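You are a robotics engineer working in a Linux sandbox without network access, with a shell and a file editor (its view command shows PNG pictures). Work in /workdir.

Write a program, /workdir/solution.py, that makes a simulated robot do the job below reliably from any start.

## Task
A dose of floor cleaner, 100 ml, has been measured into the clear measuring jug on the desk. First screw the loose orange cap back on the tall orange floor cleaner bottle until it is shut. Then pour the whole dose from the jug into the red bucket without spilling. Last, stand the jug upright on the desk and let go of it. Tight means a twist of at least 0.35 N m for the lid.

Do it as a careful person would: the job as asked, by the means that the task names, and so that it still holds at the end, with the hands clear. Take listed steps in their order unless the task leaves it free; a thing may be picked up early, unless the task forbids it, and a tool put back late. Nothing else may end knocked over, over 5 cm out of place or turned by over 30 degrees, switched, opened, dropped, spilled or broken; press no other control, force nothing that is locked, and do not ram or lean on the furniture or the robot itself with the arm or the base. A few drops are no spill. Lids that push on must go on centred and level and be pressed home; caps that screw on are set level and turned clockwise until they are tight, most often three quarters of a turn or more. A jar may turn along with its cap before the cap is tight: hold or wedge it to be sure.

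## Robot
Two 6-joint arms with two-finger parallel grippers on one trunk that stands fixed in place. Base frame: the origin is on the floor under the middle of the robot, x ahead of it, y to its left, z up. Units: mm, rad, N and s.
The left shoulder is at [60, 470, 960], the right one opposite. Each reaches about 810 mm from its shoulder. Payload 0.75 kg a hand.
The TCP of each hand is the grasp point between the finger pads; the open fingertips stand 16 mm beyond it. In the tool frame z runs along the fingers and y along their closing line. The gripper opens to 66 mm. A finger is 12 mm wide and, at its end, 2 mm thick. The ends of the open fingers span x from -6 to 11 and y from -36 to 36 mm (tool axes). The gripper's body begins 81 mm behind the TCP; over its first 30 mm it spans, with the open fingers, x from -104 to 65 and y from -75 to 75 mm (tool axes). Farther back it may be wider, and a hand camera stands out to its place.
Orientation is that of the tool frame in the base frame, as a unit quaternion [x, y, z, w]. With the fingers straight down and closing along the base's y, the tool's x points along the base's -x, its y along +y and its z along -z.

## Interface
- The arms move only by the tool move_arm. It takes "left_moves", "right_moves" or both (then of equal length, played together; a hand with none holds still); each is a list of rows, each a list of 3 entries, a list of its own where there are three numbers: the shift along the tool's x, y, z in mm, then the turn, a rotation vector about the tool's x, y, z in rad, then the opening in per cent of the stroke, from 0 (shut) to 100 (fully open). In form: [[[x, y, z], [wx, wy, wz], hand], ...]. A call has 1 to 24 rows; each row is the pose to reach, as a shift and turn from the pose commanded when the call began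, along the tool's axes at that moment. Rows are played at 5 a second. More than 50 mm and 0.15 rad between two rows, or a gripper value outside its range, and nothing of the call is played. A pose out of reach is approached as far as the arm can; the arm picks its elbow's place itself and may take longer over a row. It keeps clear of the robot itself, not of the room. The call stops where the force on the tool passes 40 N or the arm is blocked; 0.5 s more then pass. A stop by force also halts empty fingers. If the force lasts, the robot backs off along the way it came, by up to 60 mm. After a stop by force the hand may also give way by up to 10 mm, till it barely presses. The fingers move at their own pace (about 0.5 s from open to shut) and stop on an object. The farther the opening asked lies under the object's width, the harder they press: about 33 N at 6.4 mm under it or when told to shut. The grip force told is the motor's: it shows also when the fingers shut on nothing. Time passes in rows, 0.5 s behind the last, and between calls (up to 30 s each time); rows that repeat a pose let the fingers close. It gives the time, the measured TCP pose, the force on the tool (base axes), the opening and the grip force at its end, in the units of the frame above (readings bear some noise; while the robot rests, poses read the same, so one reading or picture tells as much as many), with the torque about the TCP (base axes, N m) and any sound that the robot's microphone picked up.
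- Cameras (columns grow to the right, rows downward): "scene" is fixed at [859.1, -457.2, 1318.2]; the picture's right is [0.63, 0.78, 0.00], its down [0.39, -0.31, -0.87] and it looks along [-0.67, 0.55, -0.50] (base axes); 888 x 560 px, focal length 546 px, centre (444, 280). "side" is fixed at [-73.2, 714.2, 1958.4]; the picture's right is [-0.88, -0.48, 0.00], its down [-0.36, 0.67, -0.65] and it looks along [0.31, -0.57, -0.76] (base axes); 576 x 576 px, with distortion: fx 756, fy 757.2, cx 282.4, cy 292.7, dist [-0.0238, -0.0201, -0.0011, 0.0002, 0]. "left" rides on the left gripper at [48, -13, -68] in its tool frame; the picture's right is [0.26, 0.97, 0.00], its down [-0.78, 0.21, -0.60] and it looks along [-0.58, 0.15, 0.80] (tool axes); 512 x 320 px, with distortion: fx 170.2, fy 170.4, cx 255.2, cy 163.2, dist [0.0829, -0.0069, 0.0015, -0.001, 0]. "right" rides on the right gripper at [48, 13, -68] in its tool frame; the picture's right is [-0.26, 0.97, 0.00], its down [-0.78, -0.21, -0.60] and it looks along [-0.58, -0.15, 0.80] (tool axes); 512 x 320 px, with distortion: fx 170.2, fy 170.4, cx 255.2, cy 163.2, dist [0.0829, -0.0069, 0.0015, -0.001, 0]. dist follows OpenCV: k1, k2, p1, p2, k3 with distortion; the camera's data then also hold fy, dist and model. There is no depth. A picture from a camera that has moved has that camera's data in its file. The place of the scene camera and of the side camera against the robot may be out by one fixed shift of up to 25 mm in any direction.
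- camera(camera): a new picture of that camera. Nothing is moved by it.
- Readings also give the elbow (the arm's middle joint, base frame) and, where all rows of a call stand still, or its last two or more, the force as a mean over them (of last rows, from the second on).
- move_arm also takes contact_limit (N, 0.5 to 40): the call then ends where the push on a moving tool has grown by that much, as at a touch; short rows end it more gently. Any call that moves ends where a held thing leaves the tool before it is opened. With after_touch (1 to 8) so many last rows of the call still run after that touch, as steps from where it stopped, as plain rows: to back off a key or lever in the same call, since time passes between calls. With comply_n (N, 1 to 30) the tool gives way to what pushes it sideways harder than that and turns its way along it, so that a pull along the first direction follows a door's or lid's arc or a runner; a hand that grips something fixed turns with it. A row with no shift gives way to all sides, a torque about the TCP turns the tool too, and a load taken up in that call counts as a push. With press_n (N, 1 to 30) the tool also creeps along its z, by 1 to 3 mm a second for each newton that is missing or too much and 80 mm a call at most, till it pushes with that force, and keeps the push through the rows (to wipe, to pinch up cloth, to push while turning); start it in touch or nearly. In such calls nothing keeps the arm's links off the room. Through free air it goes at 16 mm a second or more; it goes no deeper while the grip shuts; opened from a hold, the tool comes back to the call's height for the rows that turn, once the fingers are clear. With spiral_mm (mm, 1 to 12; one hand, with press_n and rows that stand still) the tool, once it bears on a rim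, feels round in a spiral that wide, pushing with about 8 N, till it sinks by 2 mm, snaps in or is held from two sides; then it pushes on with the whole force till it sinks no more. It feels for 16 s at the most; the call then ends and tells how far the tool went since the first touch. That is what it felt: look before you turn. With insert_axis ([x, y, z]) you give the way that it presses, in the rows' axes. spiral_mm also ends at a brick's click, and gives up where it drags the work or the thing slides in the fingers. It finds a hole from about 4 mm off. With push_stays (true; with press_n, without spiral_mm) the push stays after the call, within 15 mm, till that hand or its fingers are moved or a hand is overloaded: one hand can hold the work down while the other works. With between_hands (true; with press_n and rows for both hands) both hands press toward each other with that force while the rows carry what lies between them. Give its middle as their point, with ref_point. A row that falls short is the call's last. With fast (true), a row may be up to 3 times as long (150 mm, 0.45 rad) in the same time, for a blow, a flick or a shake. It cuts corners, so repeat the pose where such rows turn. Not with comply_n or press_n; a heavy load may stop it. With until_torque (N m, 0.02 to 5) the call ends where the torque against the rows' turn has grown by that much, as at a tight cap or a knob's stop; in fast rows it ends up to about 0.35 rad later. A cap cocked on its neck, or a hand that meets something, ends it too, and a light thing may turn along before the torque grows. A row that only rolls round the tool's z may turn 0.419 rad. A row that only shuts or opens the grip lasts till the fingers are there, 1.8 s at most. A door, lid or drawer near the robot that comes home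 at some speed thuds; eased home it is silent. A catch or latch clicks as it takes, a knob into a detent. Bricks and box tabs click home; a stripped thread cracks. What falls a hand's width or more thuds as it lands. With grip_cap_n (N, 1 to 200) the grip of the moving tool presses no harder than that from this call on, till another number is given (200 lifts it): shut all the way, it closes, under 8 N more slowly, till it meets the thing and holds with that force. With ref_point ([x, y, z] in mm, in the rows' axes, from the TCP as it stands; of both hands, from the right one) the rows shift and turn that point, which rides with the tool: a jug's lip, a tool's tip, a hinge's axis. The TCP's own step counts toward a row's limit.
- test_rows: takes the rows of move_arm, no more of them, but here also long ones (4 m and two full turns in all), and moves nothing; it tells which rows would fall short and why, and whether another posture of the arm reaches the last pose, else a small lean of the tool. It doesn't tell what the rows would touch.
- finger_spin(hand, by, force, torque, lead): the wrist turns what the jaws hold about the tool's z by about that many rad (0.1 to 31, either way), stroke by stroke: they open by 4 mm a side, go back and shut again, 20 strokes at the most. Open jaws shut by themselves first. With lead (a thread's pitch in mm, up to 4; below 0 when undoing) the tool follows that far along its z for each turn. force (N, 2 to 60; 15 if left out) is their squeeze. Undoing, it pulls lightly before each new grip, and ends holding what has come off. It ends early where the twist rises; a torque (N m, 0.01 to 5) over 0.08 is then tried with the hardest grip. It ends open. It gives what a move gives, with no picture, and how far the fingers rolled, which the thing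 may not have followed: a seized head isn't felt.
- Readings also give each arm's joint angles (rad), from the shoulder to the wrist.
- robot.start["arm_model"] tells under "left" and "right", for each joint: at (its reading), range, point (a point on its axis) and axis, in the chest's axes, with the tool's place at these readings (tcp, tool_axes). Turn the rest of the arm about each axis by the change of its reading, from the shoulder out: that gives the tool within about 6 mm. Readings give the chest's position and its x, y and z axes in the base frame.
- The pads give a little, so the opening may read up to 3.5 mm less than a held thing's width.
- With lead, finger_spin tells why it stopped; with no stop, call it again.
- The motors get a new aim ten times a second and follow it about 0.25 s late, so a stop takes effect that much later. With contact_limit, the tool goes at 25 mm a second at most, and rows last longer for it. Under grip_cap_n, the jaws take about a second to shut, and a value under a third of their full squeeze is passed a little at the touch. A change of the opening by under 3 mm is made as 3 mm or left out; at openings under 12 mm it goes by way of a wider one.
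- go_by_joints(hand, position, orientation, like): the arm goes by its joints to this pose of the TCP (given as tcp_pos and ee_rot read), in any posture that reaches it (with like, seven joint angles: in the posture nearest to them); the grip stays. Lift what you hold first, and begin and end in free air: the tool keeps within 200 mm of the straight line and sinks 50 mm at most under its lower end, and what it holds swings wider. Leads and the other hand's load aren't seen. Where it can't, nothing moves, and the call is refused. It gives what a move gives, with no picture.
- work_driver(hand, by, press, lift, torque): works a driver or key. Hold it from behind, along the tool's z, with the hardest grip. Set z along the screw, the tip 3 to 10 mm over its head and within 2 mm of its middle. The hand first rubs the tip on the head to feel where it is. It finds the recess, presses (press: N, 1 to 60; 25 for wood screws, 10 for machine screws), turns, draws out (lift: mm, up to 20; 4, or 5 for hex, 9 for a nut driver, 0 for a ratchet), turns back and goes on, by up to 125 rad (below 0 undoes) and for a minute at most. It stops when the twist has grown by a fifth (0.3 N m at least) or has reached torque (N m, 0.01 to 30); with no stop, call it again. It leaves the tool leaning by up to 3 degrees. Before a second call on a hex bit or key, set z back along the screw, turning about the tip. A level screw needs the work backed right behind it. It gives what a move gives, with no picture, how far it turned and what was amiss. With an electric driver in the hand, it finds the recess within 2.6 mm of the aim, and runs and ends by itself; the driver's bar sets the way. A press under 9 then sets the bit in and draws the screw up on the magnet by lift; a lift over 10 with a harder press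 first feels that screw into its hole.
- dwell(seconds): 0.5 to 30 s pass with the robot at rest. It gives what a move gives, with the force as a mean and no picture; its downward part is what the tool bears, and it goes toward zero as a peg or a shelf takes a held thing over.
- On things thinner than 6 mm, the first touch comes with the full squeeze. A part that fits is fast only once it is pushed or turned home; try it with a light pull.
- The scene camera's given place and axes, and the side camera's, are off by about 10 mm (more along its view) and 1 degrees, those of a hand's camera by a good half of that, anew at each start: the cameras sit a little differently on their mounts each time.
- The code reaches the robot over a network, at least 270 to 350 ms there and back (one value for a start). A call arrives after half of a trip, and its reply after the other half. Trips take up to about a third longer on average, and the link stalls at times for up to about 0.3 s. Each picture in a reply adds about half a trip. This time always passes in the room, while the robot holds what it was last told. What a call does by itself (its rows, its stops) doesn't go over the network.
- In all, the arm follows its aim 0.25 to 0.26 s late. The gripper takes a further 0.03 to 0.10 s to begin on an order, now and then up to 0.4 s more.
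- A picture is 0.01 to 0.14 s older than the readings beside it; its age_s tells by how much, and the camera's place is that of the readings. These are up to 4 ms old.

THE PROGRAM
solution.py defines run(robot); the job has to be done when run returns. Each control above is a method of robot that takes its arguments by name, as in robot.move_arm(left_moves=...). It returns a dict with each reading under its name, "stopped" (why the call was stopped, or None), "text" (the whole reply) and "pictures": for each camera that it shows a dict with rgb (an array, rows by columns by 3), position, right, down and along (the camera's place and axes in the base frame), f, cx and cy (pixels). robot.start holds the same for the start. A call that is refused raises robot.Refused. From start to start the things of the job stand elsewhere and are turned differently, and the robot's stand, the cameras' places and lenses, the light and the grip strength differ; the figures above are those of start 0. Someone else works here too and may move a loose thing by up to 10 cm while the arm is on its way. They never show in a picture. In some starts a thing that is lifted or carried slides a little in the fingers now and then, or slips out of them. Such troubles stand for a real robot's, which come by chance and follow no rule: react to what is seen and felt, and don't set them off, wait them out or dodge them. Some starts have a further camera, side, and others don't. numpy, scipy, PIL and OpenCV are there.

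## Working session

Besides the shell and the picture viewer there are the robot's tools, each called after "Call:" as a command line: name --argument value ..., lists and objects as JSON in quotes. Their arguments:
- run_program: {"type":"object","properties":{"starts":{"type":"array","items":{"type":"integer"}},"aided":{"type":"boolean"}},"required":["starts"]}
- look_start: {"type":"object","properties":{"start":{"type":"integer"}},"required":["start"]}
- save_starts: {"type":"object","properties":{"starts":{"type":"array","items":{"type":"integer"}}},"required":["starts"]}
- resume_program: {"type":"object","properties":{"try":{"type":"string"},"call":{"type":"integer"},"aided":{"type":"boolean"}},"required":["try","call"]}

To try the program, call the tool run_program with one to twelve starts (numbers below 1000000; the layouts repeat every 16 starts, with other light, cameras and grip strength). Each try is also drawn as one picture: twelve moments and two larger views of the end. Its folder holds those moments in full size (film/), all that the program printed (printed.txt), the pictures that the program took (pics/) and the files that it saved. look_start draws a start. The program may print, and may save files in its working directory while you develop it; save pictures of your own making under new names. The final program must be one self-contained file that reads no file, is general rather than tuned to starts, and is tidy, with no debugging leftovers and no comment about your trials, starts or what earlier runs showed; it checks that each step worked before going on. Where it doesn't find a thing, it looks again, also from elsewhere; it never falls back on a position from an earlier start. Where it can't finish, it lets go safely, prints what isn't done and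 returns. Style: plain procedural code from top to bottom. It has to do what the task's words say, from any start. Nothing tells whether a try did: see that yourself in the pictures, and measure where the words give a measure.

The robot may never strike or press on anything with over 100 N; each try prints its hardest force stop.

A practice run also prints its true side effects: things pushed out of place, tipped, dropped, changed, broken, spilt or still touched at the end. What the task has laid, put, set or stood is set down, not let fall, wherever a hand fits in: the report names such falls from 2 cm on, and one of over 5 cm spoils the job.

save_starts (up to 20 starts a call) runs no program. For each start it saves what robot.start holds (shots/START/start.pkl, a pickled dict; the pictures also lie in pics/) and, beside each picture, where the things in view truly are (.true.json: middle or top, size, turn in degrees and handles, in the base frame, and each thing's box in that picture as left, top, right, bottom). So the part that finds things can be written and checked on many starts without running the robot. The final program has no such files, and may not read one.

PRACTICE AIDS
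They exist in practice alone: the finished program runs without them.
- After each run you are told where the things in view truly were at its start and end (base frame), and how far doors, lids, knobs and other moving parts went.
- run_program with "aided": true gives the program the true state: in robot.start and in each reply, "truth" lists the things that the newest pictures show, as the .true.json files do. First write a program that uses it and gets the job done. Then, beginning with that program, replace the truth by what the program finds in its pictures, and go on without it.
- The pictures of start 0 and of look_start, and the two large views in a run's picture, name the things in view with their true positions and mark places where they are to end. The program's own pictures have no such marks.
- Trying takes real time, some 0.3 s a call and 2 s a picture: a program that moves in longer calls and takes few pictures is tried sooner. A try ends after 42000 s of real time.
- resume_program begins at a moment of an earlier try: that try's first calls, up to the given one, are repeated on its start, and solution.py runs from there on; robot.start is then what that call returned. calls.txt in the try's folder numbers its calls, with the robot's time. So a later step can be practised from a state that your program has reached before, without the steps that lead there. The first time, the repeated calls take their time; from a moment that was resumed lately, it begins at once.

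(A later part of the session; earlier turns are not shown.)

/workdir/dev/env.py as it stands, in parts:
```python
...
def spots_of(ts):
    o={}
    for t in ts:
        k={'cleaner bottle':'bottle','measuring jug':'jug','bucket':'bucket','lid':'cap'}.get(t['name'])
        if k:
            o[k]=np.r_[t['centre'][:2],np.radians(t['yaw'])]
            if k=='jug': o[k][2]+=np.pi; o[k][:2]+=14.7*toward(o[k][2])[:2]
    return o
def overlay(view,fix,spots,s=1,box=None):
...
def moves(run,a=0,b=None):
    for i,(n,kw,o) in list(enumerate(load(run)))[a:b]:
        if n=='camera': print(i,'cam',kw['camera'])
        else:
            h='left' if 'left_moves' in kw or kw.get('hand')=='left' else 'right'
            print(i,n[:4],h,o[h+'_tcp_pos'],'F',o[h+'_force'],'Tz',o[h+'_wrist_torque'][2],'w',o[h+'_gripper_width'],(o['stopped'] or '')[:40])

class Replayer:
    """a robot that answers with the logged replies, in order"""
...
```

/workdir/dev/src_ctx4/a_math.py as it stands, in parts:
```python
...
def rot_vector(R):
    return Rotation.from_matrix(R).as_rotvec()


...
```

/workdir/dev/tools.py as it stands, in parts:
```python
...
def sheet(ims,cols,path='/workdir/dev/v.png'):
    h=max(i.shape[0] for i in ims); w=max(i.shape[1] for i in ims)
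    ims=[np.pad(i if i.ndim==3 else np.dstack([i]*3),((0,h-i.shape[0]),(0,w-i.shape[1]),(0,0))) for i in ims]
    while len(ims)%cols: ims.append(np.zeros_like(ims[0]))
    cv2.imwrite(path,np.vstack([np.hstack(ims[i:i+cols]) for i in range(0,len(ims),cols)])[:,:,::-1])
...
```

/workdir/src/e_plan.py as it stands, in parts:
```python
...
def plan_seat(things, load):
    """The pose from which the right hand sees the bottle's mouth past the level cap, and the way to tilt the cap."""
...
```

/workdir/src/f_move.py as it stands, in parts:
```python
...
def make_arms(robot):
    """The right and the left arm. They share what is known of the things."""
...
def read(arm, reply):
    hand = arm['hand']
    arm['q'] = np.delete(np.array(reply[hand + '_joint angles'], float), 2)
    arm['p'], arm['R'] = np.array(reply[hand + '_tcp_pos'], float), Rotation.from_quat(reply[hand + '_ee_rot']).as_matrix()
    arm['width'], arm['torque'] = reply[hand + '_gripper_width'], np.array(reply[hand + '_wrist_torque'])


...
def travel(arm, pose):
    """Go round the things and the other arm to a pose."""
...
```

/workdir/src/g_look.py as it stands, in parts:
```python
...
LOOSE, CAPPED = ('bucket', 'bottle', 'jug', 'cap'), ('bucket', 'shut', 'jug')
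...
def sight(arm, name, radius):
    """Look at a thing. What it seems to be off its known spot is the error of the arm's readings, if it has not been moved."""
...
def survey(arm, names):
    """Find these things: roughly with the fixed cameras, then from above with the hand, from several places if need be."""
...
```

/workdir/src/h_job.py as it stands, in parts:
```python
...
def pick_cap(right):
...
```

```bash
cd /workdir && cat src/c_find.py src/d_kin.py
```

```text
# ---------------------------------------------------------------- finding the things

DESK = 730.0
MOUTH, NECK_TOP, CAP_SEAT = 236.0, 248.0, 231.0
CAP_HEIGHT, JUG_HEIGHT, BUCKET_HEIGHT = 24.0, 145.0, 265.0
BOTTLE_RINGS = [ring(a, MOUTH - depth, b, power) for depth, a, b, power in (
    (236, 43.5, 25.2, 2.6), (228, 48.9, 30.2, 2.6), (84, 49.2, 30.5, 2.6), (71, 47.9, 28.8, 2.6), (56, 42.2, 25.2, 2.5),
    (37, 30.1, 21.8, 2.3), (24, 22.7, 18.5, 2.1), (12, 16.5, 16.5, 2), (0, 16.5, 16.5, 2))]
HANDLE = np.array([[-r, 0, z] for r, z in ((67, 135), (73, 135), (79, 134), (85, 132), (90, 129), (94, 123), (96, 115),
                                           (97, 104), (97, 92), (97, 80), (97, 68), (97, 56), (97, 45))])
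SPOUT = np.array([[r, 0, JUG_HEIGHT] for r in (62, 65, 68)])
JUG_WALL = np.vstack([ring(47, 0), ring(58, JUG_HEIGHT)])
HEADINGS = np.radians(np.arange(0, 360, 2))
SOLIDS = dict(
    bucket=[np.vstack([ring(97, 0), ring(119, 252)]), np.vstack([ring(129.5, 252), ring(129.5, 262)])],
    bottle=[np.vstack(BOTTLE_RINGS[a:b]) for a, b in ((0, 6), (5, 8), (7, 9))],
    cap=[np.vstack([ring(19, 0), ring(19, 22), ring(17.5, CAP_HEIGHT)])],
    jug=[np.vstack([ring(46.2, 2), ring(48.4, 17.5)])])
SOLIDS['shut'] = [*SOLIDS['bottle'][:2], SOLIDS['cap'][0] + CAP_SEAT * UP]
OVAL, LOW = ('bottle', 'shut'), ('cap', 'jug')
COLOUR = dict(bucket='red', bottle='labelled', cap='orange', jug='blue', shut='labelled')
EDGE_COLOUR = dict(COLOUR, cap='warm')


def standing(points, spot):
    """Points of a thing's model when it stands on the desk at spot = (x, y, turn)."""
    c, s = np.cos(spot[2]), np.sin(spot[2])
    return points @ np.array([[c, s, 0], [-s, c, 0], [0, 0, 1]]) + [spot[0], spot[1], DESK]


def solid(name, spot):
    return [standing(part, spot) for part in SOLIDS[name]]


def search(view, name, near, radius, turns, step):
    """The spot within radius of near where the thing's colour best fills its outline and ends there."""
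    shifts = np.arange(-radius, radius + 1, step)
    grid = np.stack(np.meshgrid(shifts, shifts, [0.0]), -1).reshape(-1, 1, 3)
    best = 0.0, None
    for turn in turns:
        points, normal = outline(view, solid(name, (*near[:2], turn)), 30)
        inset = normal * np.maximum(1.8, 5 * view['focal'][0] / np.linalg.norm(points - view['p'], axis=1))[:, None]
        uv = project(view, points + grid)
        clear = sample(view['clear'], uv)
        colour = view[COLOUR[name]]
        inner = (sample(colour, uv - inset) + sample(colour, uv - 2.2 * inset)) / 2
        score = (clear * (inner - sample(colour, uv + inset))).sum(1) / np.maximum(clear.sum(1), 0.6 * len(points))
        score -= 0.06 * abs(turn - np.nan_to_num(near[2], nan=turn))
        if score.max() > best[0]:
            best = score.max(), np.r_[near[:2] + grid[score.argmax(), 0, :2], turn]
    return best


def search_desk(view, name):
    """Search all of the desk that the arms can work on."""
    turns = np.arange(4) * np.pi / 4 if name in OVAL else [0.0]
    tiles = [np.array([x, y, np.nan]) for x in range(260, 561, 100) for y in range(-400, 401, 100)]
    score, spot = max((search(view, name, tile, 50, turns, 7) for tile in tiles), key=lambda found: found[0])
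    return search_near(view, name, spot, 12) if score > 0 else (score, spot)


def search_near(view, name, spot, radius):
    turns = spot[2] + np.arange(-4, 4) * np.pi / 8 if name in OVAL else np.nan_to_num(spot[2:])
    return search(view, name, spot, radius, turns, 3)


def levelled(view, fix):
    """The view with its camera raised by fix[0] and tipped about x and y by fix[1:]."""
    return dict(view, p=view['p'] + fix[0] * UP, R=rot([fix[1], fix[2], 0]) @ view['R'])


def edge_model(view, name, spot):
    """Model points of a thing's edges in this view, with their normals and the colour that ends there."""
    points, normal = outline(view, solid(name, spot), 50 if name in OVAL else 90)
    edges = [((points - [spot[0], spot[1], DESK]) @ rot_z(spot[2]), normal, EDGE_COLOUR[name])]
    above = view['p'][2] - DESK - MOUTH
    if name == 'bottle' and above > 30:
        mouth = ring(15.4 if above < 160 else 16.5, MOUTH)  # from close by, the inner edge of the rim is the clearer one
        uv = project(view, standing(mouth, spot))
        edges.append((mouth, normals(uv, np.roll(uv, -1, 0)), None))
    return edges


def fit(view, spots, fix, doubt, tipped=0.0):
    """Fit the things' spots, and the camera's true height and tilt, to the edges in the picture.

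    Gives the camera's fix, the spots and, for each thing, the share of its visible edges that matched."""
    names = list(spots)
    prior = np.concatenate([fix] + [spots[name] for name in names])
    x = np.r_[fix + tipped, prior[3:]]
    for span in (10, 7, 5, 3, 2, 2):
        seen, found = levelled(view, x[:3]), []
        for k, name in enumerate(names, 1):
            for points, normal, colour in edge_model(seen, name, x[3 * k:3 * k + 3]):
                uv = project(seen, standing(points, x[3 * k:3 * k + 3]))
                found.append((k, points, normal, *find_edges(view, uv, normal, span, colour), sample(view['clear'], uv)))

        def misses(x):
            camera = levelled(view, x[:3])
            return np.concatenate([((project(camera, standing(points, x[3 * k:3 * k + 3])) - edge) * normal).sum(1)
                                   for k, points, normal, edge, _, _ in found])

        weight = np.concatenate([f[4] for f in found])
        x = solve(lambda x: misses(x) * weight / (0.2 * span), x, prior, np.r_[doubt, [40, 40, 0.4] * len(names)])
    owner, clear = np.concatenate([np.full(len(f[1]), f[0]) for f in found]), np.concatenate([f[5] for f in found])
    matched = (np.abs(misses(x)) < 1.0) & (weight > 0)
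    share = {name: matched[owner == k].sum() / max(clear[owner == k].sum(), 0.4 * np.sum(owner == k))
             for k, name in enumerate(names, 1)}
    return x[:3], {name: x[3 * k:3 * k + 3] for k, name in enumerate(names, 1)}, share


def handle_votes(view, spots):
    """Votes for and against each heading of the jug, by the faint ridge of haze that its handle and spout make."""
    spot, votes = spots['jug'], 0.0
    nearer = [name for name in spots if name not in LOW and np.linalg.norm(spots[name][:2] - view['p'][:2])
              < np.linalg.norm(spot[:2] - view['p'][:2]) + 30]
    clear = hidden_by(view, [part for name in nearer for part in solid(name, spots[name])], 1)['clear']
    clear *= 0.35 + 0.65 * hidden_by(view, [standing(JUG_WALL, spot)], 0)['clear']
    for middle in (HANDLE[:6], HANDLE[6:], SPOUT):
        points = np.array([standing(middle, (*spot[:2], turn)) for turn in HEADINGS])
        uv, scale = project(view, points), view['focal'][0] / ((points - view['p']) @ view['R'][:, 2]).clip(20)
        along = np.gradient(uv, axis=1)
        across = normals(uv, uv + along) * scale[..., None]
        slack = np.array([0.0] if middle is SPOUT else [-4.0, 0.0, 4.0])
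        places = uv + np.multiply.outer(np.add.outer([0, 16, -16], slack), across)
        haze = sample(view['haze'], places)
        left, right = haze[0] - haze[1:]
        on_liquid = sample(view['blue'], places[1:]).min(0) > 0.7
        ridge = np.where(on_liquid, np.minimum(np.abs(left), np.abs(right)) * (left * right > 0), np.minimum(left, right))
        weight = np.minimum(np.linalg.norm(along, axis=2) / (4 * scale), 1) * sample(clear, places[0]) * sample(view['clear'], places).min(0)
        votes = votes + (((np.clip(ridge / 0.06, 0, 1) - 0.3) * weight).sum(2) - np.abs(slack)[:, None] / 16).max(0)
    return votes


def jug_heading(votes):
    """The heading of the jug's spout that has the most votes, and its lead over the other headings."""
    apart = wrap(HEADINGS - HEADINGS[votes.argmax()])
    weight = np.maximum(votes - votes.max() + 0.25 * np.ptp(votes), 0) * (np.abs(apart) < 0.25) + 1e-9 * (apart == 0)
    return wrap(HEADINGS[votes.argmax()] + apart @ weight / weight.sum()), votes.max() - votes[np.abs(apart) > 0.4].max()


def match_things(view, guesses, radius, doubt, fix, tipped):
    """Search and fit the things, starting with the camera's fix tipped by so much. Gives the match, fix and spots."""
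    spots, rest = {}, levelled(view, fix + tipped)
    for name in sorted(guesses, key=lambda name: name in LOW):
        seen, guess = rest if name in LOW else levelled(view, fix + tipped), guesses[name]
        score, spot = search_desk(seen, name) if guess is None else search_near(seen, name, guess, radius)
        if score > (0.25 if name == 'jug' and guess is not None else 0.38):
            spots[name] = spot
            rest = rest if name in LOW else hidden_by(rest, solid(name, spot), 1)
    while spots:
        tall = set(spots) - set(LOW)
        if tipped.any() and not tall:
            break
        better, fitted, share = fit(view, spots, fix, doubt if tall or len(spots) > 1 else (doubt[0], 0.001, 0.001), tipped)
        worst = min(share, key=share.get)
        if share[worst] > 0.4:
            return sum(share.values()) - 0.02 * np.sum(((better - fix) / doubt) ** 2), better, fitted
        del spots[worst]
    return 0.0, fix, {}


def find_things(view, guesses, radius, doubt, fix=np.zeros(3)):
    """Find the things named in guesses, each near its guess, or anywhere on the desk if it has none.

    Gives the camera's fix and the spots of those found."""
    tips = [(0, 0, 0)]
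    if set(guesses) - set(LOW) and doubt[1] > 0.02:
        tips += [(0, 0.05, 0), (0, -0.05, 0), (0, 0, 0.05), (0, 0, -0.05)]
    return max((match_things(view, guesses, radius, doubt, fix, np.array(tip)) for tip in tips), key=lambda match: match[0])[1:]


# ---------------------------------------------------------------- the arms' geometry

SIDE = {'right': 1, 'left': -1}
UPPER_ARM, FOREARM, HAND, CRANK = 305.9, 300.0, 199.7, 0.196
LOWEST = np.array([-3.054, -1.815, CRANK, -3.054, 0.15, -3.054])
HIGHEST = np.array([3.054, 1.221, 3.106, 3.054, 2.199, 3.054])


def shoulder(hand):
    return np.array([60.0, -470.0 * SIDE[hand], 960.0])


def links(hand, q):
    """Elbow, wrist and tool axes for one or many sets of six joint angles."""
    q0, q1, q2, q3, q4, q5 = (q * [SIDE[hand], 1, 1, SIDE[hand], 1, SIDE[hand]]).T
    elbow = shoulder(hand) + UPPER_ARM * (rot_z(q0) @ rot_y(q1 + CRANK))[..., 2]
    forearm = rot_z(q0) @ rot_y(q1 + q2)
    return elbow, elbow + FOREARM * forearm[..., 2], forearm @ rot_z(q3) @ rot_y(q4) @ rot_z(q5)


def forward(hand, q):
    _, wrist, R = links(hand, q)
    return wrist + HAND * R[..., 2], R


def inverse(hand, poses):
    """Joint angles for a row of poses, with the elbow up and the wrist bent down. Too far gives an overstretched elbow."""
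    p, R = np.array([pose[0] for pose in poses], float), np.array([pose[1] for pose in poses])
    d = p - HAND * R[..., 2] - shoulder(hand)
    cosine = ((d ** 2).sum(1) - UPPER_ARM ** 2 - FOREARM ** 2) / (2 * UPPER_ARM * FOREARM)
    bend = np.where(cosine < 1, np.arccos(np.clip(cosine, -1, 1)), 1 - cosine)
    q0 = heading(d)
    q1 = np.arctan2(np.hypot(d[:, 0], d[:, 1]), d[:, 2]) - CRANK
    q1 -= np.arctan2(FOREARM * np.sin(bend), UPPER_ARM + FOREARM * np.cos(bend))
    M = (rot_z(q0) @ rot_y(q1 + bend + CRANK)).transpose(0, 2, 1) @ R
    q3, q4, q5 = heading(M[:, :, 2]), np.arccos(np.clip(M[:, 2, 2], -1, 1)), heading(M[:, 2] * [-1, 1, 1])
    return np.column_stack([SIDE[hand] * q0, q1, bend + CRANK, SIDE[hand] * q3, q4, SIDE[hand] * q5])


def hand_down(yaw, lean=0.0):
    """Tool axes with the fingers down and leaning toward the heading yaw; the camera is on the other side."""
    return rot_z(yaw) @ rot_y(np.pi - lean)


def line(poses, step=20.0, turn=0.1):
    """Poses at short steps along straight lines through the given ones."""
    out = [poses[0]]
    for (p0, R0), (p1, R1) in zip(poses, poses[1:]):
        w = rot_vector(R0.T @ R1)
        n = int(np.ceil(max(np.linalg.norm(p1 - p0) / step, np.linalg.norm(w) / turn, 1)))
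        shares = np.arange(1, n + 1)[:, None] / n
        out += zip(p0 + (p1 - p0) * shares, R0 @ rot(w * shares))
    return out


def joint_line(postures, turn=0.1):
    """Joint angles at short steps along straight lines through the given ones."""
    out = [postures[0]]
    for a, b in zip(postures, postures[1:]):
        n = int(np.linalg.norm((b - a) * [1.6, 1.6, 1.4, 1, 1, 1]) / turn) + 1
        out += list(np.linspace(a, b, n + 1)[1:])
    return np.array(out)


def hand_balls(width):
    """Balls (x, y, z, radius in tool axes) that cover the gripper; the first FINGER_BALLS are its fingers."""
    h = width / 2
    fingers = [(4, h + 2, 8, 6), (3, h + 6, -10, 13), (12, h + 12, -32, 15), (-8, h + 12, -32, 15)]
    body = [(14, h + 15, -57, 18), (-14, h + 15, -57, 18), (0, 57, -90, 23), (0, 22, -92, 26), (52, 10, -80, 18)]
    pairs = [(x, s * y, z, r) for x, y, z, r in fingers + body for s in (-1, 1)]
    return np.array(pairs + [(-88, 0, -118, 31), (-48, 0, -125, 23), (0, 0, -125, 38), (0, 0, -165, 36)], float)


FINGER_BALLS = 8


def place_balls(hand, path, balls):
    """Centres (pose, ball, xyz) and radii of the tool's balls and of the forearm along a joint path."""
    elbow, wrist, R = links(hand, np.atleast_2d(path))
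    on_tool = wrist[:, None] + (balls[:, :3] + HAND * UP) @ R.transpose(0, 2, 1)
    on_forearm = wrist[:, None] + (elbow - wrist)[:, None] * np.linspace(0, 1, 8)[:, None]
    return np.concatenate([on_tool, on_forearm], 1), np.r_[balls[:, 3], np.full(8, 38.0)]


def joint_room(path):
    """How far a joint path keeps from the joints' ends and the wrist from the shoulder's axis; negative if it jumps."""
    ends = np.minimum(path - LOWEST, HIGHEST - path) - [0, 0, 0.08, 0, 0, 0]
    outward = np.sin(path[:, 1] + CRANK) + np.sin(path[:, 1] + path[:, 2])
    return min(ends.min(), outward.min() - 0.25, 0.8 - np.abs(np.diff(path, axis=0)).max(initial=0))
```

```bash
cd /workdir && cat src/e_plan.py
```

```text
# ---------------------------------------------------------------- planning

PLATFORM_FRONT, PLATFORM_TOP, BACKGROUND_TOP = 180.0, 833.0, 960.0
POSTS = dict(bucket=[(0, (0, 205, 225, BUCKET_HEIGHT), (99, 118, 142, 138))],
             bottle=[(0, (165, 212, 255), (31, 21, 20)), (-19, (165, 200), (31, 12)), (19, (165, 200), (31, 12))],
             jug=[(0, (0, JUG_HEIGHT), (49, 61)), (58, (0, JUG_HEIGHT), (0, 14)), (-70, (135,), (12,)), (-90, (133,), (12,))],
             cap=[(0, (CAP_HEIGHT,), (20,))])
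POSTS['shut'] = POSTS['bottle']
OPEN, JUG_OPENING, STROKE, TWIST = 66.0, 50.0, 2.4, 0.55
# Each stage of the pour: the jug's tilt and heading in degrees, and how far its lip is short of and above the bucket's middle.
POUR = ((35, 65, 115, 68), (55, 85, 60, 82), (70, 100, 35, 60), (90, 105, 20, 34), (106, 105, 20, 34))
# The cap is hooked over the neck: how far its low edge is from the middle of the neck's top and above it, and its tilt.
HOOK, CAP_BORE = ((28, 14, 0.44), (28, -5, 0.44), (11, -5, 0.44), (11, -5, 0.0)), 17.0
CAP_GRIP, NECK_GRIP, SHOULDER_GRIP = 21.0, 236.0, 203.0
STEPS_BACK = ((0, 0), (0, -25), (-30, -20), (-60, 0), (-50, 50))
JUG_BALLS = np.array([[*p, 12.0] for r, z in ((37, 12), (43, 72), (49, 133)) for p in ring(r, z, n=10)]
                     + [[60, 0, 135, 12], [-90, 0, 45, 14]])


def corner_gap(beside, above):
    return np.where((beside > 0) & (above > 0), np.hypot(beside, above), np.maximum(beside, above))


def gaps(points, things):
    """The distance of the points from each obstacle. Whatever stands behind the things counts as a wall."""
    x, z = points[..., 0], points[..., 2] - DESK
    back = max((spot[0] + (150 if name == 'bucket' else 110) for name, spot in things.items()), default=500.0)
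    found = dict(desk=z, platform=corner_gap(x - PLATFORM_FRONT, z + DESK - PLATFORM_TOP),
                 background=corner_gap(back - x, z + DESK - BACKGROUND_TOP))
    for name, spot in things.items():
        for along, heights, radii in POSTS[name]:
            beside = np.linalg.norm(points[..., :2] - spot[:2] - along * toward(np.nan_to_num(spot[2]))[:2], axis=-1)
            gap = corner_gap(beside - np.interp(z, heights, radii), z - heights[-1])
            found[name] = np.minimum(gap, found.get(name, np.inf))
    return found


def clearance(hand, path, balls, things, other=None, fingers_at=(), skip=(), leaving=False):
    """The least gap along a joint path, to the things and to the balls of the other arm.

    The fingers may touch what is named in fingers_at. A path that is leaving a tight place is only asked not to come
    closer than it starts. Joints near their ends count as a small gap."""
    centres, radii = place_balls(hand, path, balls)
    found = [(gap - radii)[:, FINGER_BALLS * (name in fingers_at):] for name, gap in gaps(centres, things).items() if name not in skip]
    if other is not None:
        apart = cdist(centres.reshape(-1, 3), other[0].reshape(-1, 3)).reshape(-1, len(radii), len(other[0]), len(other[1]))
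        found.append(apart.min(2) - radii[:, None] - other[1])
    return min(400 * joint_room(np.atleast_2d(path)), *(gap.min() + leaving * max(0, 15 - gap[0].min()) for gap in found))


def find_route(hand, start, goal, balls, things, other):
    """A joint path from start to goal, with the shoulder raised on the way as far as needed, and its clearance."""
    enough = min(37, clearance(hand, start, balls, things, other, leaving=True), clearance(hand, goal, balls, things, other)) - 2
    best = -np.inf, None
    for first, last in ((0, 0), (0, 0.25), (0.25, 0), (0.25, 0.25), (0, 0.5), (0.5, 0), (0.5, 0.5), (0.8, 0.8)):
        path = joint_line([start, start - [0, first, 0, 0, 0, 0], goal - [0, last, 0, 0, 0, 0], goal])
        best = max(best, (clearance(hand, path, balls, things, other, leaving=True), path), key=lambda route: route[0])
        if best[0] >= enough:
            break
    return best


def straight(hand, *poses):
    """The joint path along straight lines through the poses."""
    return inverse(hand, line(poses, 30, 0.15))


def backed(pose, distance):
    return pose[0] - distance * pose[1][:, 2], pose[1]


def best_of(options):
    """Among (clearance, cost, plan), the one with the most room for its cost. A clearance counts up to 30 mm."""
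    return max(options, key=lambda option: min(option[0], 30) - option[1] - 100 * (option[0] < 5), default=(-np.inf, 0, None))


def plan_pinch(things, name, height, shifts=((0, 0, 0),)):
    """How the right hand takes a thing from above at this height and carries it along the shifts."""
    p, options = at_height(things[name], DESK + height), []
    outward = heading(p - shoulder('right'))
    for lean, turn in product((0.0, 0.2, -0.2, 0.4, -0.4), np.arange(-11, 12) * np.pi / 12):
        R = hand_down(outward + turn, lean)
        path = straight('right', backed((p, R), 70), *((p + shift, R) for shift in shifts))
        gap = clearance('right', path, hand_balls(OPEN), things, fingers_at=(name, 'desk'))
        options.append((gap, 40 * abs(lean) + abs(turn), R))
    return best_of(options)


def cap_pose(load, R, ahead, neck, out, up, tilt):
    """The hand's pose that has the cap's edge so far ahead of and above the neck's top, and the cap tilted down that way."""
    tip = rot(tilt * np.cross(UP, ahead))
    return neck + out * ahead + up * UP - tip @ (CAP_BORE * ahead + R @ load['p']), tip @ R


def plan_seat(things, load):
    """The pose from which the right hand sees the bottle's mouth past the level cap, and the way to tilt the cap."""
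    neck, options = at_height(things['bottle'], DESK + NECK_TOP), []
    for yaw, sense in product(np.arange(24) * np.pi / 12, (1, -1)):
        R = rot_z(yaw) @ load['R'].T
        ahead = sense * unit(np.cross(UP, R[:, 1]))
        looking = at_height(neck, DESK + MOUTH) - R @ [25, 0, 62], R
        path = straight('right', looking, *(cap_pose(load, R, ahead, neck, *way) for way in (*HOOK, (CAP_BORE, -18, 0))))
        gap = clearance('right', path, hand_balls(48)[FINGER_BALLS:], things, skip=('bottle',))
        options.append((gap, abs(path[-1, 5]) / 2 + 20 * max(0, 0.9 - path[:, 2].min()), (looking, ahead)))
    return best_of(options)


def twist_path(spot, middle):
    """The right arm's joint path for a clockwise stroke on the cap, with its last joint passing through middle."""
    q = straight('right', (at_height(spot, DESK + CAP_SEAT + CAP_GRIP), hand_down(0)))[0]
    return np.array([np.r_[q[:5], middle + roll] for roll in np.linspace(-STROKE / 2, STROKE / 2, 9)])


def hold_pose(spot, hold):
    return at_height(spot, DESK + SHOULDER_GRIP), hand_down(hold['azimuth'], np.pi / 2 - hold['dip']) @ rot_z(hold['roll'])


def plan_hold(things, name='bottle'):
    """How the left hand holds the bottle by its shoulder while the right hand turns the cap."""
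    spot, options = things[name], []
    over = at_height(spot, DESK + NECK_TOP + CAP_GRIP + 18)
    if joint_room(straight('right', (over, hand_down(heading(over - shoulder('right')))))) < 0.03:
        return best_of([])
    strokes = {middle: twist_path(spot, middle) for middle in (-1.57, -0.8, 0.0, 0.8, 1.57)}
    for azimuth, dip, roll in product(np.radians(np.arange(-100, 41, 10)), (0.0, 0.07, 0.14), (0.0, np.pi)):
        hold = dict(azimuth=azimuth, dip=dip, roll=roll)
        path = straight('left', backed(hold_pose(spot, hold), 70), hold_pose(spot, hold))
        gap = clearance('left', path, hand_balls(OPEN), things, fingers_at=(name,))
        askew = abs(wrap(2 * (azimuth - spot[2]))) / 2
        for middle in strokes if gap > 0 else ():
            between = clearance('right', strokes[middle], hand_balls(48)[FINGER_BALLS:], things,
                                place_balls('left', path[-1], hand_balls(48)), skip=(name,))
            cost = 10 * dip + 8 * askew ** 2 + abs(middle)
            options.append((min(gap, between), cost, dict(hold, middle=middle)))
    return best_of(options)


def plan_bottle_shift(things):
    """The shortest shift of the bottle that leaves room to pick up the cap and to screw it on with both hands."""
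    options = []
    for length in (0, 22, 44, 66, 88):
        for angle in np.arange(12 if length else 1) * np.pi / 6:
            shift = length * toward(angle)
            moved = dict(things, bottle=things['bottle'] + shift)
            body = np.vstack([standing(BOTTLE_RINGS[k][::4], moved['bottle']) for k in (1, 3)])
            around = gaps(body, things)
            if length and (min(around[name].min() for name in ('cap', 'jug', 'bucket', 'background')) < 12
                           or moved['bottle'][0] < min(things['bottle'][0], things['cap'][0] + 30)):
                continue
            gap, cost, _ = plan_hold(moved)
            options.append((min(gap, plan_pinch(moved, 'cap', CAP_GRIP)[0]), cost / 2 + length / 5, shift))
        if best_of(options)[0] > 11:
            break
    return best_of(options)


def jug_grips():
    """Ways to hold the jug: by the top of its handle, or else by its wall. Each is the hand's pose in the jug's frame,
    with the heading there of the side to pour over, which is opposite the hand."""
    grips = [dict(p=np.array([-77.0, 0, 120]), R=hand_down(0.0, lean), pours=0.0, lip=72.0, width=18.0, cost=20 * abs(lean - 0.3))
             for lean in (0.3, 0.15, 0.45)]
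    for pours, side, lean in product(np.radians([40, -40, 65, -65, 90, -90, 115, -115, 138, -138]), (1, -1), (0, 0.22, -0.22)):
        R = rot_z(pours) @ rot_y(-0.085) @ hand_down(side * np.pi / 2, lean)
        grips.append(dict(p=at_height(-58 * toward(pours), 128), R=R, pours=pours, lip=60.0, width=2.0,
                          cost=20 + 2 * abs(pours) + 20 * abs(lean)))
    return grips


def with_jug(grip):
    """Balls that cover the hand and the jug in it."""
    return np.vstack([hand_balls(grip['width']), np.column_stack([(JUG_BALLS[:, :3] - grip['p']) @ grip['R'], JUG_BALLS[:, 3]])])


def jug_poses(grip, stations):
    """Hand poses that take the jug through stations (x, y, z of its foot, heading of its pouring side, tilt)."""
    stations = np.array(stations, float)
    way = np.vstack([stations[:1]] + [np.linspace(a, b, int(np.linalg.norm((b - a) * [1, 1, 1, 250, 300]) / 30) + 2)[1:]
                                      for a, b in zip(stations, stations[1:])])
    R = rot_z(way[:, 3]) @ rot_y(way[:, 4]) @ rot_z(-grip['pours'])
    return list(zip(way[:, :3] + R @ grip['p'], R @ grip['R']))


def stands_at(spot, grip, height=0.0):
    return [spot[0], spot[1], DESK + height, wrap(spot[2] + grip['pours']), 0.0]


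def pour_stations(bucket, grip, outward, swing):
    """The jug tips sideways to the arm's outward heading, and its lip comes in low over the bucket's rim."""
    stations = []
    for tilt, aside, short, above in POUR:
        tilt, azimuth = np.radians(tilt), outward + swing * np.radians(aside)
        lip = at_height(bucket, DESK + BUCKET_HEIGHT + above + 8 * abs(grip['pours'])) - short * toward(azimuth) - 25 * toward(outward)
        stations.append([*(lip - rot_z(azimuth) @ rot_y(tilt) @ [grip['lip'], 0, JUG_HEIGHT]), azimuth, tilt])
    return stations


def take_pose(spot, grip):
    return jug_poses(grip, [stands_at(spot, grip)])[0]


def plan_pour(things, grip):
    """The stations from the jug's spot to the bucket, and those of the pour."""
    rest = {name: spot for name, spot in things.items() if name != 'jug'}
    lifted, balls, options = np.array(stands_at(things['jug'], grip, 25)), with_jug(grip), []
    outward = heading(at_height(things['bucket'], 0) - shoulder('left'))
    for swing, laps in product((1.0, 1.15, -1.0), (-1, 0, 1)):
        pour = pour_stations(things['bucket'], grip, outward + 2 * np.pi * laps, swing)
        turn, pour_poses = pour[0][3] - lifted[3], jug_poses(grip, pour)
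        for back, rise, share in product(STEPS_BACK, (150, 210, 270), (0.0, 0.7)) if abs(turn) < 4 else ():
            carry = [lifted, lifted + [*back, 85, 0, 0], lifted + [*back, rise, share * turn, 0.3 * share], pour[0]]
            path = inverse('left', jug_poses(grip, carry) + pour_poses)
            if joint_room(path) > 0.03:
                cost = abs(turn) + np.hypot(*back) / 25 + share + 30 * max(0, 0.25 - joint_room(path))
                options.append((clearance('left', path, balls, rest, leaving=True), cost, (carry, pour)))
    return best_of(options)


def plan_jug(things):
    """The grip on the jug that the left hand can take and pour with."""
    options = []
    for grip in jug_grips():
        path = straight('left', backed(take_pose(things['jug'], grip), 110), take_pose(things['jug'], grip))
        gap = clearance('left', path, hand_balls(JUG_OPENING), things, fingers_at=('jug',))
        options.append((gap, grip['cost'], grip))
    while options:
        gap, _, grip = best = best_of(options)
        if gap > 4 and plan_pour(things, grip)[0] > 4:
            return grip
        options = [option for option in options if option is not best]
    raise Failed('there is no room to take the jug and pour')


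def plan_jug_shift(things):
    """A shift that takes the jug away from the bottle and the cap but no nearer to the desk's edge, or None."""
    rest, options = {name: spot for name, spot in things.items() if name != 'jug'}, []
    for shift in np.array(list(product((0, 20, 40), range(-120, 121, 20), (0,))), float):
        way = np.vstack([standing(JUG_BALLS[:, :3], things['jug'] + share * shift) for share in (0.5, 0.75, 1)])
        if min(gap.min() for name, gap in gaps(way, rest).items() if name != 'desk') > 30:
            options.append((min(np.linalg.norm((things['jug'] + shift - things[name])[:2]) for name in ('bottle', 'cap')), shift))
    for _, shift in sorted(options, key=lambda option: -option[0])[:8]:
        try:
            plan_jug(dict(things, jug=things['jug'] + shift))
        except Failed:
            continue
        return shift if shift.any() else None
    return None
```

```bash
cd /workdir && cat dev/e16.py dev/log.py dev/wrap.py dev/env.py dev/rep.py dev/sub.py; ls runs
```

```text
def run(robot):
    robot = with_pictures(Log(robot))
    right, left = make_arms(robot); things = right['things']
    survey(right, LOOSE); pick_cap(right)
    global glide, feel_down
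    g, f = glide, feel_down; LOG = []
    def glide(arm, pose, **kw):
        g(arm, pose, **kw); LOG.append(arm['p'] - pose[0])
    def feel_down(arm, lowest):
        r = f(arm, lowest); print('   felt', r, (arm['p'][2] - lowest).round(1), tr(robot, 'lid')['centre']); return r
    p0 = right['load']['p'].copy()
    for d in ((0, 0), (4, 0), (-4, 0), (0, 4), (0, -4), (3, 3)):
        right['load']['p'] = p0 + np.r_[d, 0]; LOG.clear()
        ok = seat_cap(right); l, b = tr(robot, 'lid'), tr(robot, 'bottle')
        print(d, ok, '#%d' % robot.n, l['centre'], l['tilt'], b['centre'], b['tilt'], 'dz', np.array(LOG)[:, 2].round(0))
        follow(right, inverse('right', line([(right['p'], right['R']), (at_height(right['p'], 1025), right['R'])], 3))[1:], free=False)
import pickle
np.set_printoptions(precision=2, suppress=True, linewidth=170)
class Log:
    def __init__(self, robot):
        self.r = robot; self.start = robot.start; self.Refused = robot.Refused; self.n = 0; self.last = robot.start
        self.f = open('log.pkl', 'wb'); pickle.dump(('start', {}, robot.start), self.f)
    def __getattr__(self, name):
        fn = getattr(self.r, name)
        def call(**kw):
            out = fn(**kw); self.n += 1
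            if name != 'camera': self.last = out
            if name != 'camera' and (out.get('stopped') or 'out of reach' in out['text']): print('  !', self.n, [l[:70] for l in out['text'].split('\n') if 'reach' in l or 'stopped' in l or 'rolled' in l or 'first touch' in l])
            pickle.dump((name, kw, out), self.f); self.f.flush()
            return out
        return call
def show(tag, arm, p=None):
    r = arm['robot'].last; h = arm['hand']
    print(tag, '#%d' % arm['robot'].n, 'p', arm['p'] if p is None else arm['p'] - p, 'q', arm['q'][3:], 'F', np.array(r[h + '_force']), 'T', arm['torque'], 'w', arm['width'])
def truth(robot, tag, cam, *names):
    for t in robot.camera(camera=cam).get('truth', []):
        if any(n in t['name'] for n in names): print(tag, t['name'], t.get('centre'), t.get('yaw'), t.get('tilt'), t.get('foot_top_z'))
def with_pictures(robot):
    if 'scene' not in robot.start.get('pictures', {}):
        P = {}
        for c in ('scene', 'side', 'left', 'right'):
            if c in SIDE and robot.start[c + '_gripper_width'] < 65: continue
            try: P[c] = robot.r.camera(camera=c)['pictures'][c]
            except robot.Refused: pass
        robot.start['pictures'] = P
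    return robot
def tr(robot, name, cam='right'):
    return ([t for t in robot.camera(camera=cam).get('truth', []) if t['name'].endswith(name)] or [dict(centre=None, tilt=None)])[0]
_run = run
def run(robot): _run(Log(robot))
import sys; sys.path.insert(0,'/workdir/dev')
from tools import *
import time
for _f in sorted(glob.glob('/workdir/src/*.py')): exec(compile(open(_f).read(),_f,'exec'))
def shot(st):
    S=pickle.load(open(f'/workdir/shots/{st}/start.pkl','rb')); T={}
    for f in glob.glob(f'/workdir/shots/{st}/pics/*.true.json'):
        for t in json.load(open(f))['things']: T[t['name']]=t
    return S,spots_of(T.values())
def spots_of(ts):
    o={}
    for t in ts:
        k={'cleaner bottle':'bottle','measuring jug':'jug','bucket':'bucket','lid':'cap'}.get(t['name'])
        if k:
            o[k]=np.r_[t['centre'][:2],np.radians(t['yaw'])]
            if k=='jug': o[k][2]+=np.pi; o[k][:2]+=14.7*toward(o[k][2])[:2]
    return o
def overlay(view,fix,spots,s=1,box=None):
    v=levelled(view,fix); im=view['image'].astype(np.uint8); off=(0,0)
    if box is not None: im=im[box[1]:box[3],box[0]:box[2]]; off=box[:2]
    im=big(im,s)
    for n,sp in spots.items():
        for pts,nr,c in edge_model(v,n,sp):
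            uv=project(v,standing(pts,sp)); draw(im,uv[sample(view['clear'],uv)>.5][::2],s,off=off,dots=True)
    return im

CAPS={0:(320,-230),1:(320,-180),2:(370,-130),3:(320,-180),4:(370,-130),5:(320,-180),6:(270,-230),7:(320,-130),8:(320,-130),9:(270,-230),10:(320,-180),11:(320,-180),12:(370,-180),13:(270,-230),14:(320,-130),15:(320,-180)}
def layout(st):
    T=shot(st)[1]; T['cap']=np.r_[CAPS[st],0.]; return T
class Fake:
    def __init__(s,L): s.start=L[0][2]; s.pic=None
    def camera(s,camera): return s.pic
def replay(run):
    """yields (i, camera name, arm (or right), truth spots) at each camera call, with arms read up to there"""
    L=load(run); rb=Fake(L); A=dict(zip(SIDE,make_arms(rb)))
    for i,(n,kw,o) in enumerate(L):
        if n=='camera':
            rb.pic=o; yield i,kw['camera'],A.get(kw['camera'],A['right']),spots_of(o.get('truth') or [])
        else:
            for a in A.values(): read(a,o)
def moves(run,a=0,b=None):
    for i,(n,kw,o) in list(enumerate(load(run)))[a:b]:
        if n=='camera': print(i,'cam',kw['camera'])
        else:
            h='left' if 'left_moves' in kw or kw.get('hand')=='left' else 'right'
            print(i,n[:4],h,o[h+'_tcp_pos'],'F',o[h+'_force'],'Tz',o[h+'_wrist_torque'][2],'w',o[h+'_gripper_width'],(o['stopped'] or '')[:40])

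class Replayer:
    """a robot that answers with the logged replies, in order"""
    class Refused(Exception): pass
    def __init__(s,run): s.L=load(run); s.start=s.L[0][2]; s.n=0; s.last=s.start
    def __getattr__(s,name):
        def call(**kw):
            s.n+=1
            if s.n>=len(s.L) or s.L[s.n][0]!=name: raise StopIteration(f'diverged at {s.n} {name}')
            return s.L[s.n][2]
        return call
# usage: python3 dev/rep.py RUN first last [cols] : replays logged replies through the run's own (or current, with NEW=1) code; overlays of looks in [first,last]
exec(open('/workdir/dev/env.py').read())
RUN=sys.argv[1]; A,B=int(sys.argv[2]),int(sys.argv[3])
if not os.environ.get('NEW'): exec(open(RUN+'/solution.py').read().split('import pickle\n')[0])
ims=[]; _ft=find_things; CASES=[]
def find_things(view,guesses,radius,doubt,fix=np.zeros(3)):
    f,s=_ft(view,guesses,radius,doubt,fix); T=spots_of(RB.L[RB.n][2].get('truth') or [])
    if 'bottle' in T: T['shut']=T['bottle']
    if RB.n>B: raise StopIteration('past')
    if RB.n>=A:
        print(RB.n,RB.L[RB.n][1].get('camera'),'fix',f,' '.join(f'{n}{(s[n]-T[n])[:2].round(0) if n in T else s[n][:2].round(0)}' for n in s),'| missing',[n for n in guesses if n not in s])
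        im=overlay(view,f,s,1)
        for n,g in guesses.items():
            if n not in s and g is not None:
                v=levelled(view,f); draw(im,project(v,outline(v,solid(n,g),30)[0]),1,(255,0,255),dots=True)
        if im.shape[0]==320: cv2.putText(im,str(RB.n),(4,310),0,.7,(255,255,0),2); ims.append(im)
        CASES.append((RB.n,view,{k:(None if g is None else g.copy()) for k,g in guesses.items()},radius,doubt,fix,T))
    return f,s
RB=Replayer(RUN)
try: run(RB)
except (StopIteration,RuntimeError) as e: print('end:',e)
if ims: sheet(ims[-12:],int(sys.argv[4]) if len(sys.argv)>4 else 3)
pickle.dump(CASES,open('/tmp/cases.pkl','wb'))
def sub(p,*pairs):
    p='/workdir/'+p; s=open(p).read()
    for a,b in zip(pairs[::2],pairs[1::2]):
        assert a in s,(p,a); s=s.replace(a,b)
    open(p,'w').write(s)
def between(p,a,b,new):
    p='/workdir/'+p; s=open(p).read(); i=s.index(a); j=s.index(b,i) if b else len(s); open(p,'w').write(s[:i]+new+s[j:])
002_start1
003_start1
004_start1
005_start1
006_start1
007_start1
008_start1
009_start1
010_start1
011_start1
012_start1
013_start1
014_start0
015_start0
016_start0
017_start0
018_start0
018_start2
019_start1
019_start2
019_start3
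019_start4
020_start1
021_start1
022_start2
023_start2
024_start2
025_start2
026_start2
027_start2
028_start2
029_start2
```

```bash
cd /workdir && ls runs/029_start2 runs/029_start2/pics | head -70; cat runs/029_start2/printed.txt; cat dev/tools.py; python3 -c "
exec(open('dev/env.py').read())
moves('runs/029_start2',0,56)"
```

```text
runs/029_start2:
calls.txt
film
film.png
log.pkl
pics
printed.txt
solution.py

runs/029_start2/pics:
053_scene.json
053_scene.png
054_side.json
054_side.png
055_left.json
055_left.png
056_right.json
056_right.png
057_side.json
057_side.png
058_scene.json
058_scene.png
061_right.json
061_right.png
063_right.json
063_right.png
067_right.json
067_right.png
073_right.json
073_right.png
088_right.json
088_right.png
104_right.json
104_right.png
109_right.json
109_right.png
112_right.json
112_right.png
113_right.json
113_right.png
116_right.json
116_right.png
146_right.json
146_right.png
167_right.json
167_right.png
169_right.json
169_right.png
170_right.json
170_right.png
173_right.json
173_right.png
190_right.json
190_right.png
212_right.json
212_right.png
214_right.json
214_right.png
215_right.json
215_right.png
218_right.json
218_right.png
230_right.json
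230_right.png
252_right.json
252_right.png
254_right.json
254_right.png
255_right.json
255_right.png
   felt False -1.6 [414.0, -64.0, 992.0]
   felt True 11.0 [414.0, -64.0, 991.0]
(0, 0) True #47 [414.0, -56.0, 991.0] 5 [411.0, -54.0, 854.0] 0 dz [-0. -7.]
   felt True 0.0 [409.0, -69.0, 989.0]
   felt True 19.4 [415.0, -58.0, 983.0]
(4, 0) False #98 [405.0, -59.0, 1006.0] 43 [412.0, -54.0, 854.0] 0 dz [-3.  2. -1. -1. -1.  1.  1. -1. -0.  1.  1.  2.  1.]
   felt True 7.7 [412.0, -71.0, 1000.0]
   felt True 21.9 [422.0, -60.0, 998.0]
(-4, 0) False #139 [411.0, -61.0, 1022.0] 44 [411.0, -54.0, 854.0] 0 dz [-1. -1. -1.  1.  1.  3. -3.  1. -0.  0.  1.  2.  3.]
   felt True 21.0 [412.0, -62.0, 999.0]
   felt True 22.6 [420.0, -53.0, 997.0]
(0, 4) False #176 [416.0, -56.0, 1008.0] 38 [410.0, -54.0, 854.0] 0 dz [-0.  3.  1.  2.  2. -0. -2. -1. -0.  1.  1.  2.  3.]
   felt True 20.0 [408.0, -72.0, 999.0]
   felt True 11.7 [424.0, -62.0, 988.0]
(0, -4) True #220 [415.0, -65.0, 991.0] 12 [408.0, -55.0, 855.0] 1 dz [-7.  2.  3.  2.  2.  5.  5.  6.  5. -8. -7. -6. -1.]
   felt True 24.5 [411.0, -61.0, 1018.0]
   felt True 18.2 [418.0, -54.0, 1011.0]
(3, 3) False #252 [414.0, -49.0, 1038.0] 7 [410.0, -54.0, 854.0] 0 dz [-0.  5.  1.  1. -0. -1. -2. -1.  1. -1.  1.  1.  0.]
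import pickle, json, glob, sys, os
import numpy as np, cv2
from scipy.spatial.transform import Rotation as Rot
from scipy.optimize import least_squares
np.set_printoptions(precision=2, suppress=True, linewidth=170)
def load(d):
    out=[]
    if not d.startswith('runs'): d=sorted(glob.glob(f'/workdir/runs/{d}*'))[-1]
    with open(d+'/log.pkl','rb') as f:
        while True:
            try: out.append(pickle.load(f))
            except EOFError: break
    return out
def camR(c):
    R=np.column_stack([c['right'],c['down'],c['along']]); u,_,v=np.linalg.svd(R); return u@v
def camK(c): return np.array([[c['f'],0,c['cx']],[0,c.get('fy',c['f']),c['cy']],[0,0,1.]]), np.array(c.get('dist',np.zeros(5)),float)
def proj(c,P,R=None,p=None):
    R=camR(c) if R is None else R; p=c['position'] if p is None else p
    X=(np.atleast_2d(P)-p)@R; K,d=camK(c)
    return cv2.projectPoints(X.reshape(-1,1,3).astype(float),np.zeros(3),np.zeros(3),K,d)[0].reshape(-1,2)
def circle(c,r,n=60):
    a=np.linspace(0,2*np.pi,n); return np.array(c,float)+r*np.column_stack([np.cos(a),np.sin(a),0*a])
def sheet(ims,cols,path='/workdir/dev/v.png'):
    h=max(i.shape[0] for i in ims); w=max(i.shape[1] for i in ims)
    ims=[np.pad(i if i.ndim==3 else np.dstack([i]*3),((0,h-i.shape[0]),(0,w-i.shape[1]),(0,0))) for i in ims]
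    while len(ims)%cols: ims.append(np.zeros_like(ims[0]))
    cv2.imwrite(path,np.vstack([np.hstack(ims[i:i+cols]) for i in range(0,len(ims),cols)])[:,:,::-1])
def big(im,s): return cv2.resize(np.ascontiguousarray(im),None,fx=s,fy=s,interpolation=cv2.INTER_CUBIC)
def draw(im,uv,s=1,col=(0,255,0),off=(0,0),dots=False):
    q=np.round((((np.asarray(uv)-off)+0.5)*s-0.5)*16).clip(-1e6,1e6).astype(np.int32)
    if dots:
        for a in q: cv2.circle(im,tuple(int(v) for v in a),20,col,-1,cv2.LINE_AA,4)
    else: cv2.polylines(im,[q],False,col,1,cv2.LINE_AA,4)
def pics(L): return [(i,n,c) for i,(name,kw,o) in enumerate(L) for n,c in (o.get('pictures') or {}).items()]
0 star right [244.5, -444.1, 1175.5] F [9.9, 2.2, 7.8] Tz -0.06 w 65.7 
1 cam side
2 cam scene
3 move right [298.2, -119.9, 1114.1] F [-6.1, -9.9, -7.1] Tz -0.04 w 65.7 
4 cam right
5 move right [343.7, -159.9, 1110.2] F [-13.1, -11.6, -12.2] Tz 0.01 w 65.7 
6 cam right
7 move right [366.5, -155.6, 987.6] F [13.4, 10.9, 1.9] Tz 0.2 w 65.7 
8 move right [361.3, -184.2, 848.1] F [-6.3, -4.0, 3.4] Tz 0.01 w 65.7 
9 cam right
10 move right [365.2, -147.2, 801.3] F [-8.0, -7.9, 4.7] Tz 0.19 w 65.7 
11 move right [364.1, -146.9, 806.7] F [13.1, 9.5, -6.5] Tz 0.19 w 65.7 
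12 move right [357.0, -147.8, 798.1] F [2.3, 2.1, 4.1] Tz -0.12 w 65.7 
13 move right [355.7, -151.2, 795.9] F [2.0, 3.8, 5.2] Tz 0.15 w 65.7 
14 cam right
15 move right [363.9, -136.9, 760.3] F [-8.1, -8.1, 6.4] Tz 0.18 w 65.7 
16 move right [361.1, -133.7, 760.4] F [-0.2, 0.3, -6.7] Tz -0.15 w 65.7 
17 move right [362.1, -135.5, 760.4] F [-2.5, 0.4, -8.9] Tz -0.2 w 65.7 
18 move right [364.1, -133.2, 763.1] F [11.8, 9.6, -8.5] Tz 0.21 w 65.7 
19 move right [361.9, -131.3, 749.1] F [-7.5, -7.6, 7.6] Tz 0.21 w 65.7 
20 move right [362.0, -130.5, 749.0] F [-6.7, -5.9, 5.8] Tz 0.07 w 39.0 
21 move right [351.2, -164.0, 833.3] F [10.0, 10.4, -8.4] Tz -0.18 w 39.0 
22 move right [356.6, -96.2, 1009.1] F [-9.1, -13.3, -6.1] Tz -0.11 w 39.0 
23 move right [355.2, -79.0, 1126.1] F [-9.3, -18.5, -12.6] Tz 0.15 w 39.0 
24 move right [368.2, -50.8, 1016.6] F [0.6, 3.9, 7.2] Tz -0.21 w 39.0 
25 cam right
26 move right [412.5, -70.9, 1031.1] F [-16.9, -24.6, -11.9] Tz 0.1 w 39.0 
27 move right [413.3, -68.8, 1033.9] F [-16.6, -23.3, -11.5] Tz 0.09 w 39.0 
28 move right [413.2, -70.2, 1018.6] F [19.1, 27.6, 8.2] Tz -0.09 w 39.0 
29 move right [413.4, -69.9, 1018.7] F [16.1, 23.5, 7.4] Tz -0.12 w 39.0 
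30 move right [413.5, -69.4, 1015.9] F [17.6, 25.4, 9.1] Tz -0.09 w 39.0 
31 move right [413.9, -69.4, 1012.1] F [19.4, 27.5, 7.3] Tz -0.09 w 39.0 
32 move right [414.0, -69.2, 1012.0] F [18.7, 26.5, 8.4] Tz -0.07 w 39.0 
33 move right [413.5, -69.5, 1009.8] F [18.0, 27.4, 7.6] Tz -0.13 w 39.0 
34 move right [413.7, -69.3, 1009.8] F [18.3, 26.8, 7.4] Tz -0.08 w 39.0 
35 move right [413.5, -69.6, 1007.6] F [19.2, 27.1, 8.0] Tz -0.12 w 39.0 
36 move right [413.6, -69.3, 1007.4] F [18.1, 27.0, 7.2] Tz -0.12 w 39.0 
37 move right [413.9, -69.1, 1006.1] F [17.3, 24.7, 7.9] Tz -0.12 w 39.0 
38 move right [413.3, -69.6, 1002.7] F [18.8, 27.0, 7.5] Tz -0.1 w 39.0 
39 cam right
40 move right [413.2, -69.7, 1002.1] F [17.6, 26.0, 7.0] Tz -0.14 w 39.0 
41 move right [413.1, -69.7, 1002.0] F [18.1, 25.1, 8.6] Tz -0.1 w 39.0 
42 move right [413.2, -69.6, 1001.9] F [17.3, 24.9, 8.6] Tz -0.1 w 39.0 
43 move right [413.3, -69.6, 1001.8] F [16.9, 25.3, 9.2] Tz -0.1 w 39.0 
44 cam right
45 move right [412.7, -61.6, 1001.7] F [-15.3, -25.4, -9.2] Tz 0.06 w 39.0 
46 cam right
47 cam right
48 move right [412.8, -60.2, 1024.2] F [-16.7, -26.4, -11.8] Tz 0.12 w 39.0 
49 move right [371.0, -52.6, 1013.5] F [12.9, 23.7, 6.0] Tz -0.17 w 39.0 
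50 cam right
51 move right [406.0, -68.3, 1031.7] F [0.1, 3.3, -5.4] Tz -0.15 w 39.0 
52 move right [405.5, -71.9, 1030.8] F [13.3, 22.5, 6.3] Tz -0.21 w 39.0 
53 move right [407.3, -72.5, 1023.5] F [-13.3, -21.5, -9.4] Tz 0.17 w 39.0 
54 move right [405.1, -70.5, 1025.2] F [11.5, 15.8, 1.6] Tz -0.03 w 39.0 
55 move right [407.5, -73.6, 1021.1] F [14.3, 23.8, 5.5] Tz -0.12 w 38.9 
```

```bash
cd /workdir && cat > /tmp/r29.py <<'E'
exec(open('/workdir/dev/env.py').read())
RB=Replayer('runs/029_start2')
ims=[]; _ft=find_things
def find_things(view,guesses,radius,doubt,fix=np.zeros(3)):
    f,s=_ft(view,guesses,radius,doubt,fix); T=spots_of(RB.L[RB.n][2].get('truth') or [])
    print(RB.n,RB.L[RB.n][1].get('camera'),'fix',f*[1,100,100],' '.join(f'{n}{(s[n]-T[n])[:2].round(0) if n in T else s[n][:2].round(0)}' for n in s),'| missing',[n for n in guesses if n not in s])
    im=overlay(view,f,s,1)
    if im.shape[0]==320: cv2.putText(im,str(RB.n),(4,310),0,.7,(255,255,0),2); ims.append(im)
    return f,s
print(RB.start.keys()); print({k:list(v) for k,v in RB.start.items() if k=='pictures'})
import re
P={}
for c,n in (('scene','053'),('side','054'),('left','055'),('right','056')):
    j=json.load(open(f'runs/029_start2/pics/{n}_{c}.json')); j['rgb']=cv2.imread(f'runs/029_start2/pics/{n}_{c}.png')[:,:,::-1].copy(); P[c]=j
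RB.start['pictures']=P
right,left=make_arms(RB); things=right['things']
survey(right,LOOSE); pick_cap(right)
print('load',right['load']['p'],rot_vector(right['load']['R']), 'mount',right['mount'])
load=right['load']
gap,_,(looking,ahead)=plan_seat(things,load)
travel(right,looking); sight(right,'bottle',27); print(right['offset'],right['fix'],right['eye'],things)
sheet(ims,3)
E
python3 /tmp/r29.py
```

```text
dict_keys(['stopped', 'text', 't', 'left_tcp_pos', 'left_ee_rot', 'left_force', 'left_mean force', 'left_wrist_torque', 'left_gripper_width', 'left_grip_force', 'left_joint angles', 'left_elbow', 'right_tcp_pos', 'right_ee_rot', 'right_force', 'right_mean force', 'right_wrist_torque', 'right_gripper_width', 'right_grip_force', 'right_joint angles', 'right_elbow', "right joints allow a turn about the tool's z of", 'chest position', 'chest axes', 'truth', 'pictures', 'arm_model'])
{'pictures': []}
1 side fix [-1.92 -1.21 -0.59] bucket[14.  5.] bottle[10.  7.] | missing ['jug', 'cap']
2 scene fix [-4.5  -1.2   1.59] bucket[3. 2.] bottle[4. 3.] jug[3. 2.] cap[ 373. -129.] | missing []
4 right fix [-3.95  3.39 -2.21] bucket[ 14. -15.] bottle[  4. -13.] jug[  7. -14.] | missing ['cap']
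6 right fix [-6.05  3.69 -2.16] bucket[24. -4.] bottle[ 6. -9.] jug[ 11. -11.] cap[ 3. -7.] | missing []
9 right fix [-5.81  0.   -0.01] cap[-7. -3.] | missing ['bucket', 'bottle', 'jug']
14 right fix [0.34 0.   0.  ] cap[ 3. -3.] | missing ['bucket', 'bottle', 'jug']
load [-6.27  0.   18.34] [2.23 1.79 0.45] mount [  9.07  -1.62 -11.32  -0.     0.    -0.01]
25 right fix [-21.13   6.58  -7.64] bucket[45.  7.] bottle[11. -2.] jug[36.  5.] | missing []
[-5.28 -7.82  0.  ] [-21.13   0.07  -0.08] [ 386.12  -64.89 1111.77] {'bucket': array([490.07, 289.26,   0.51]), 'bottle': array([416.71, -63.35,   0.46]), 'jug': array([445.43,  61.76,  -3.11])}
```

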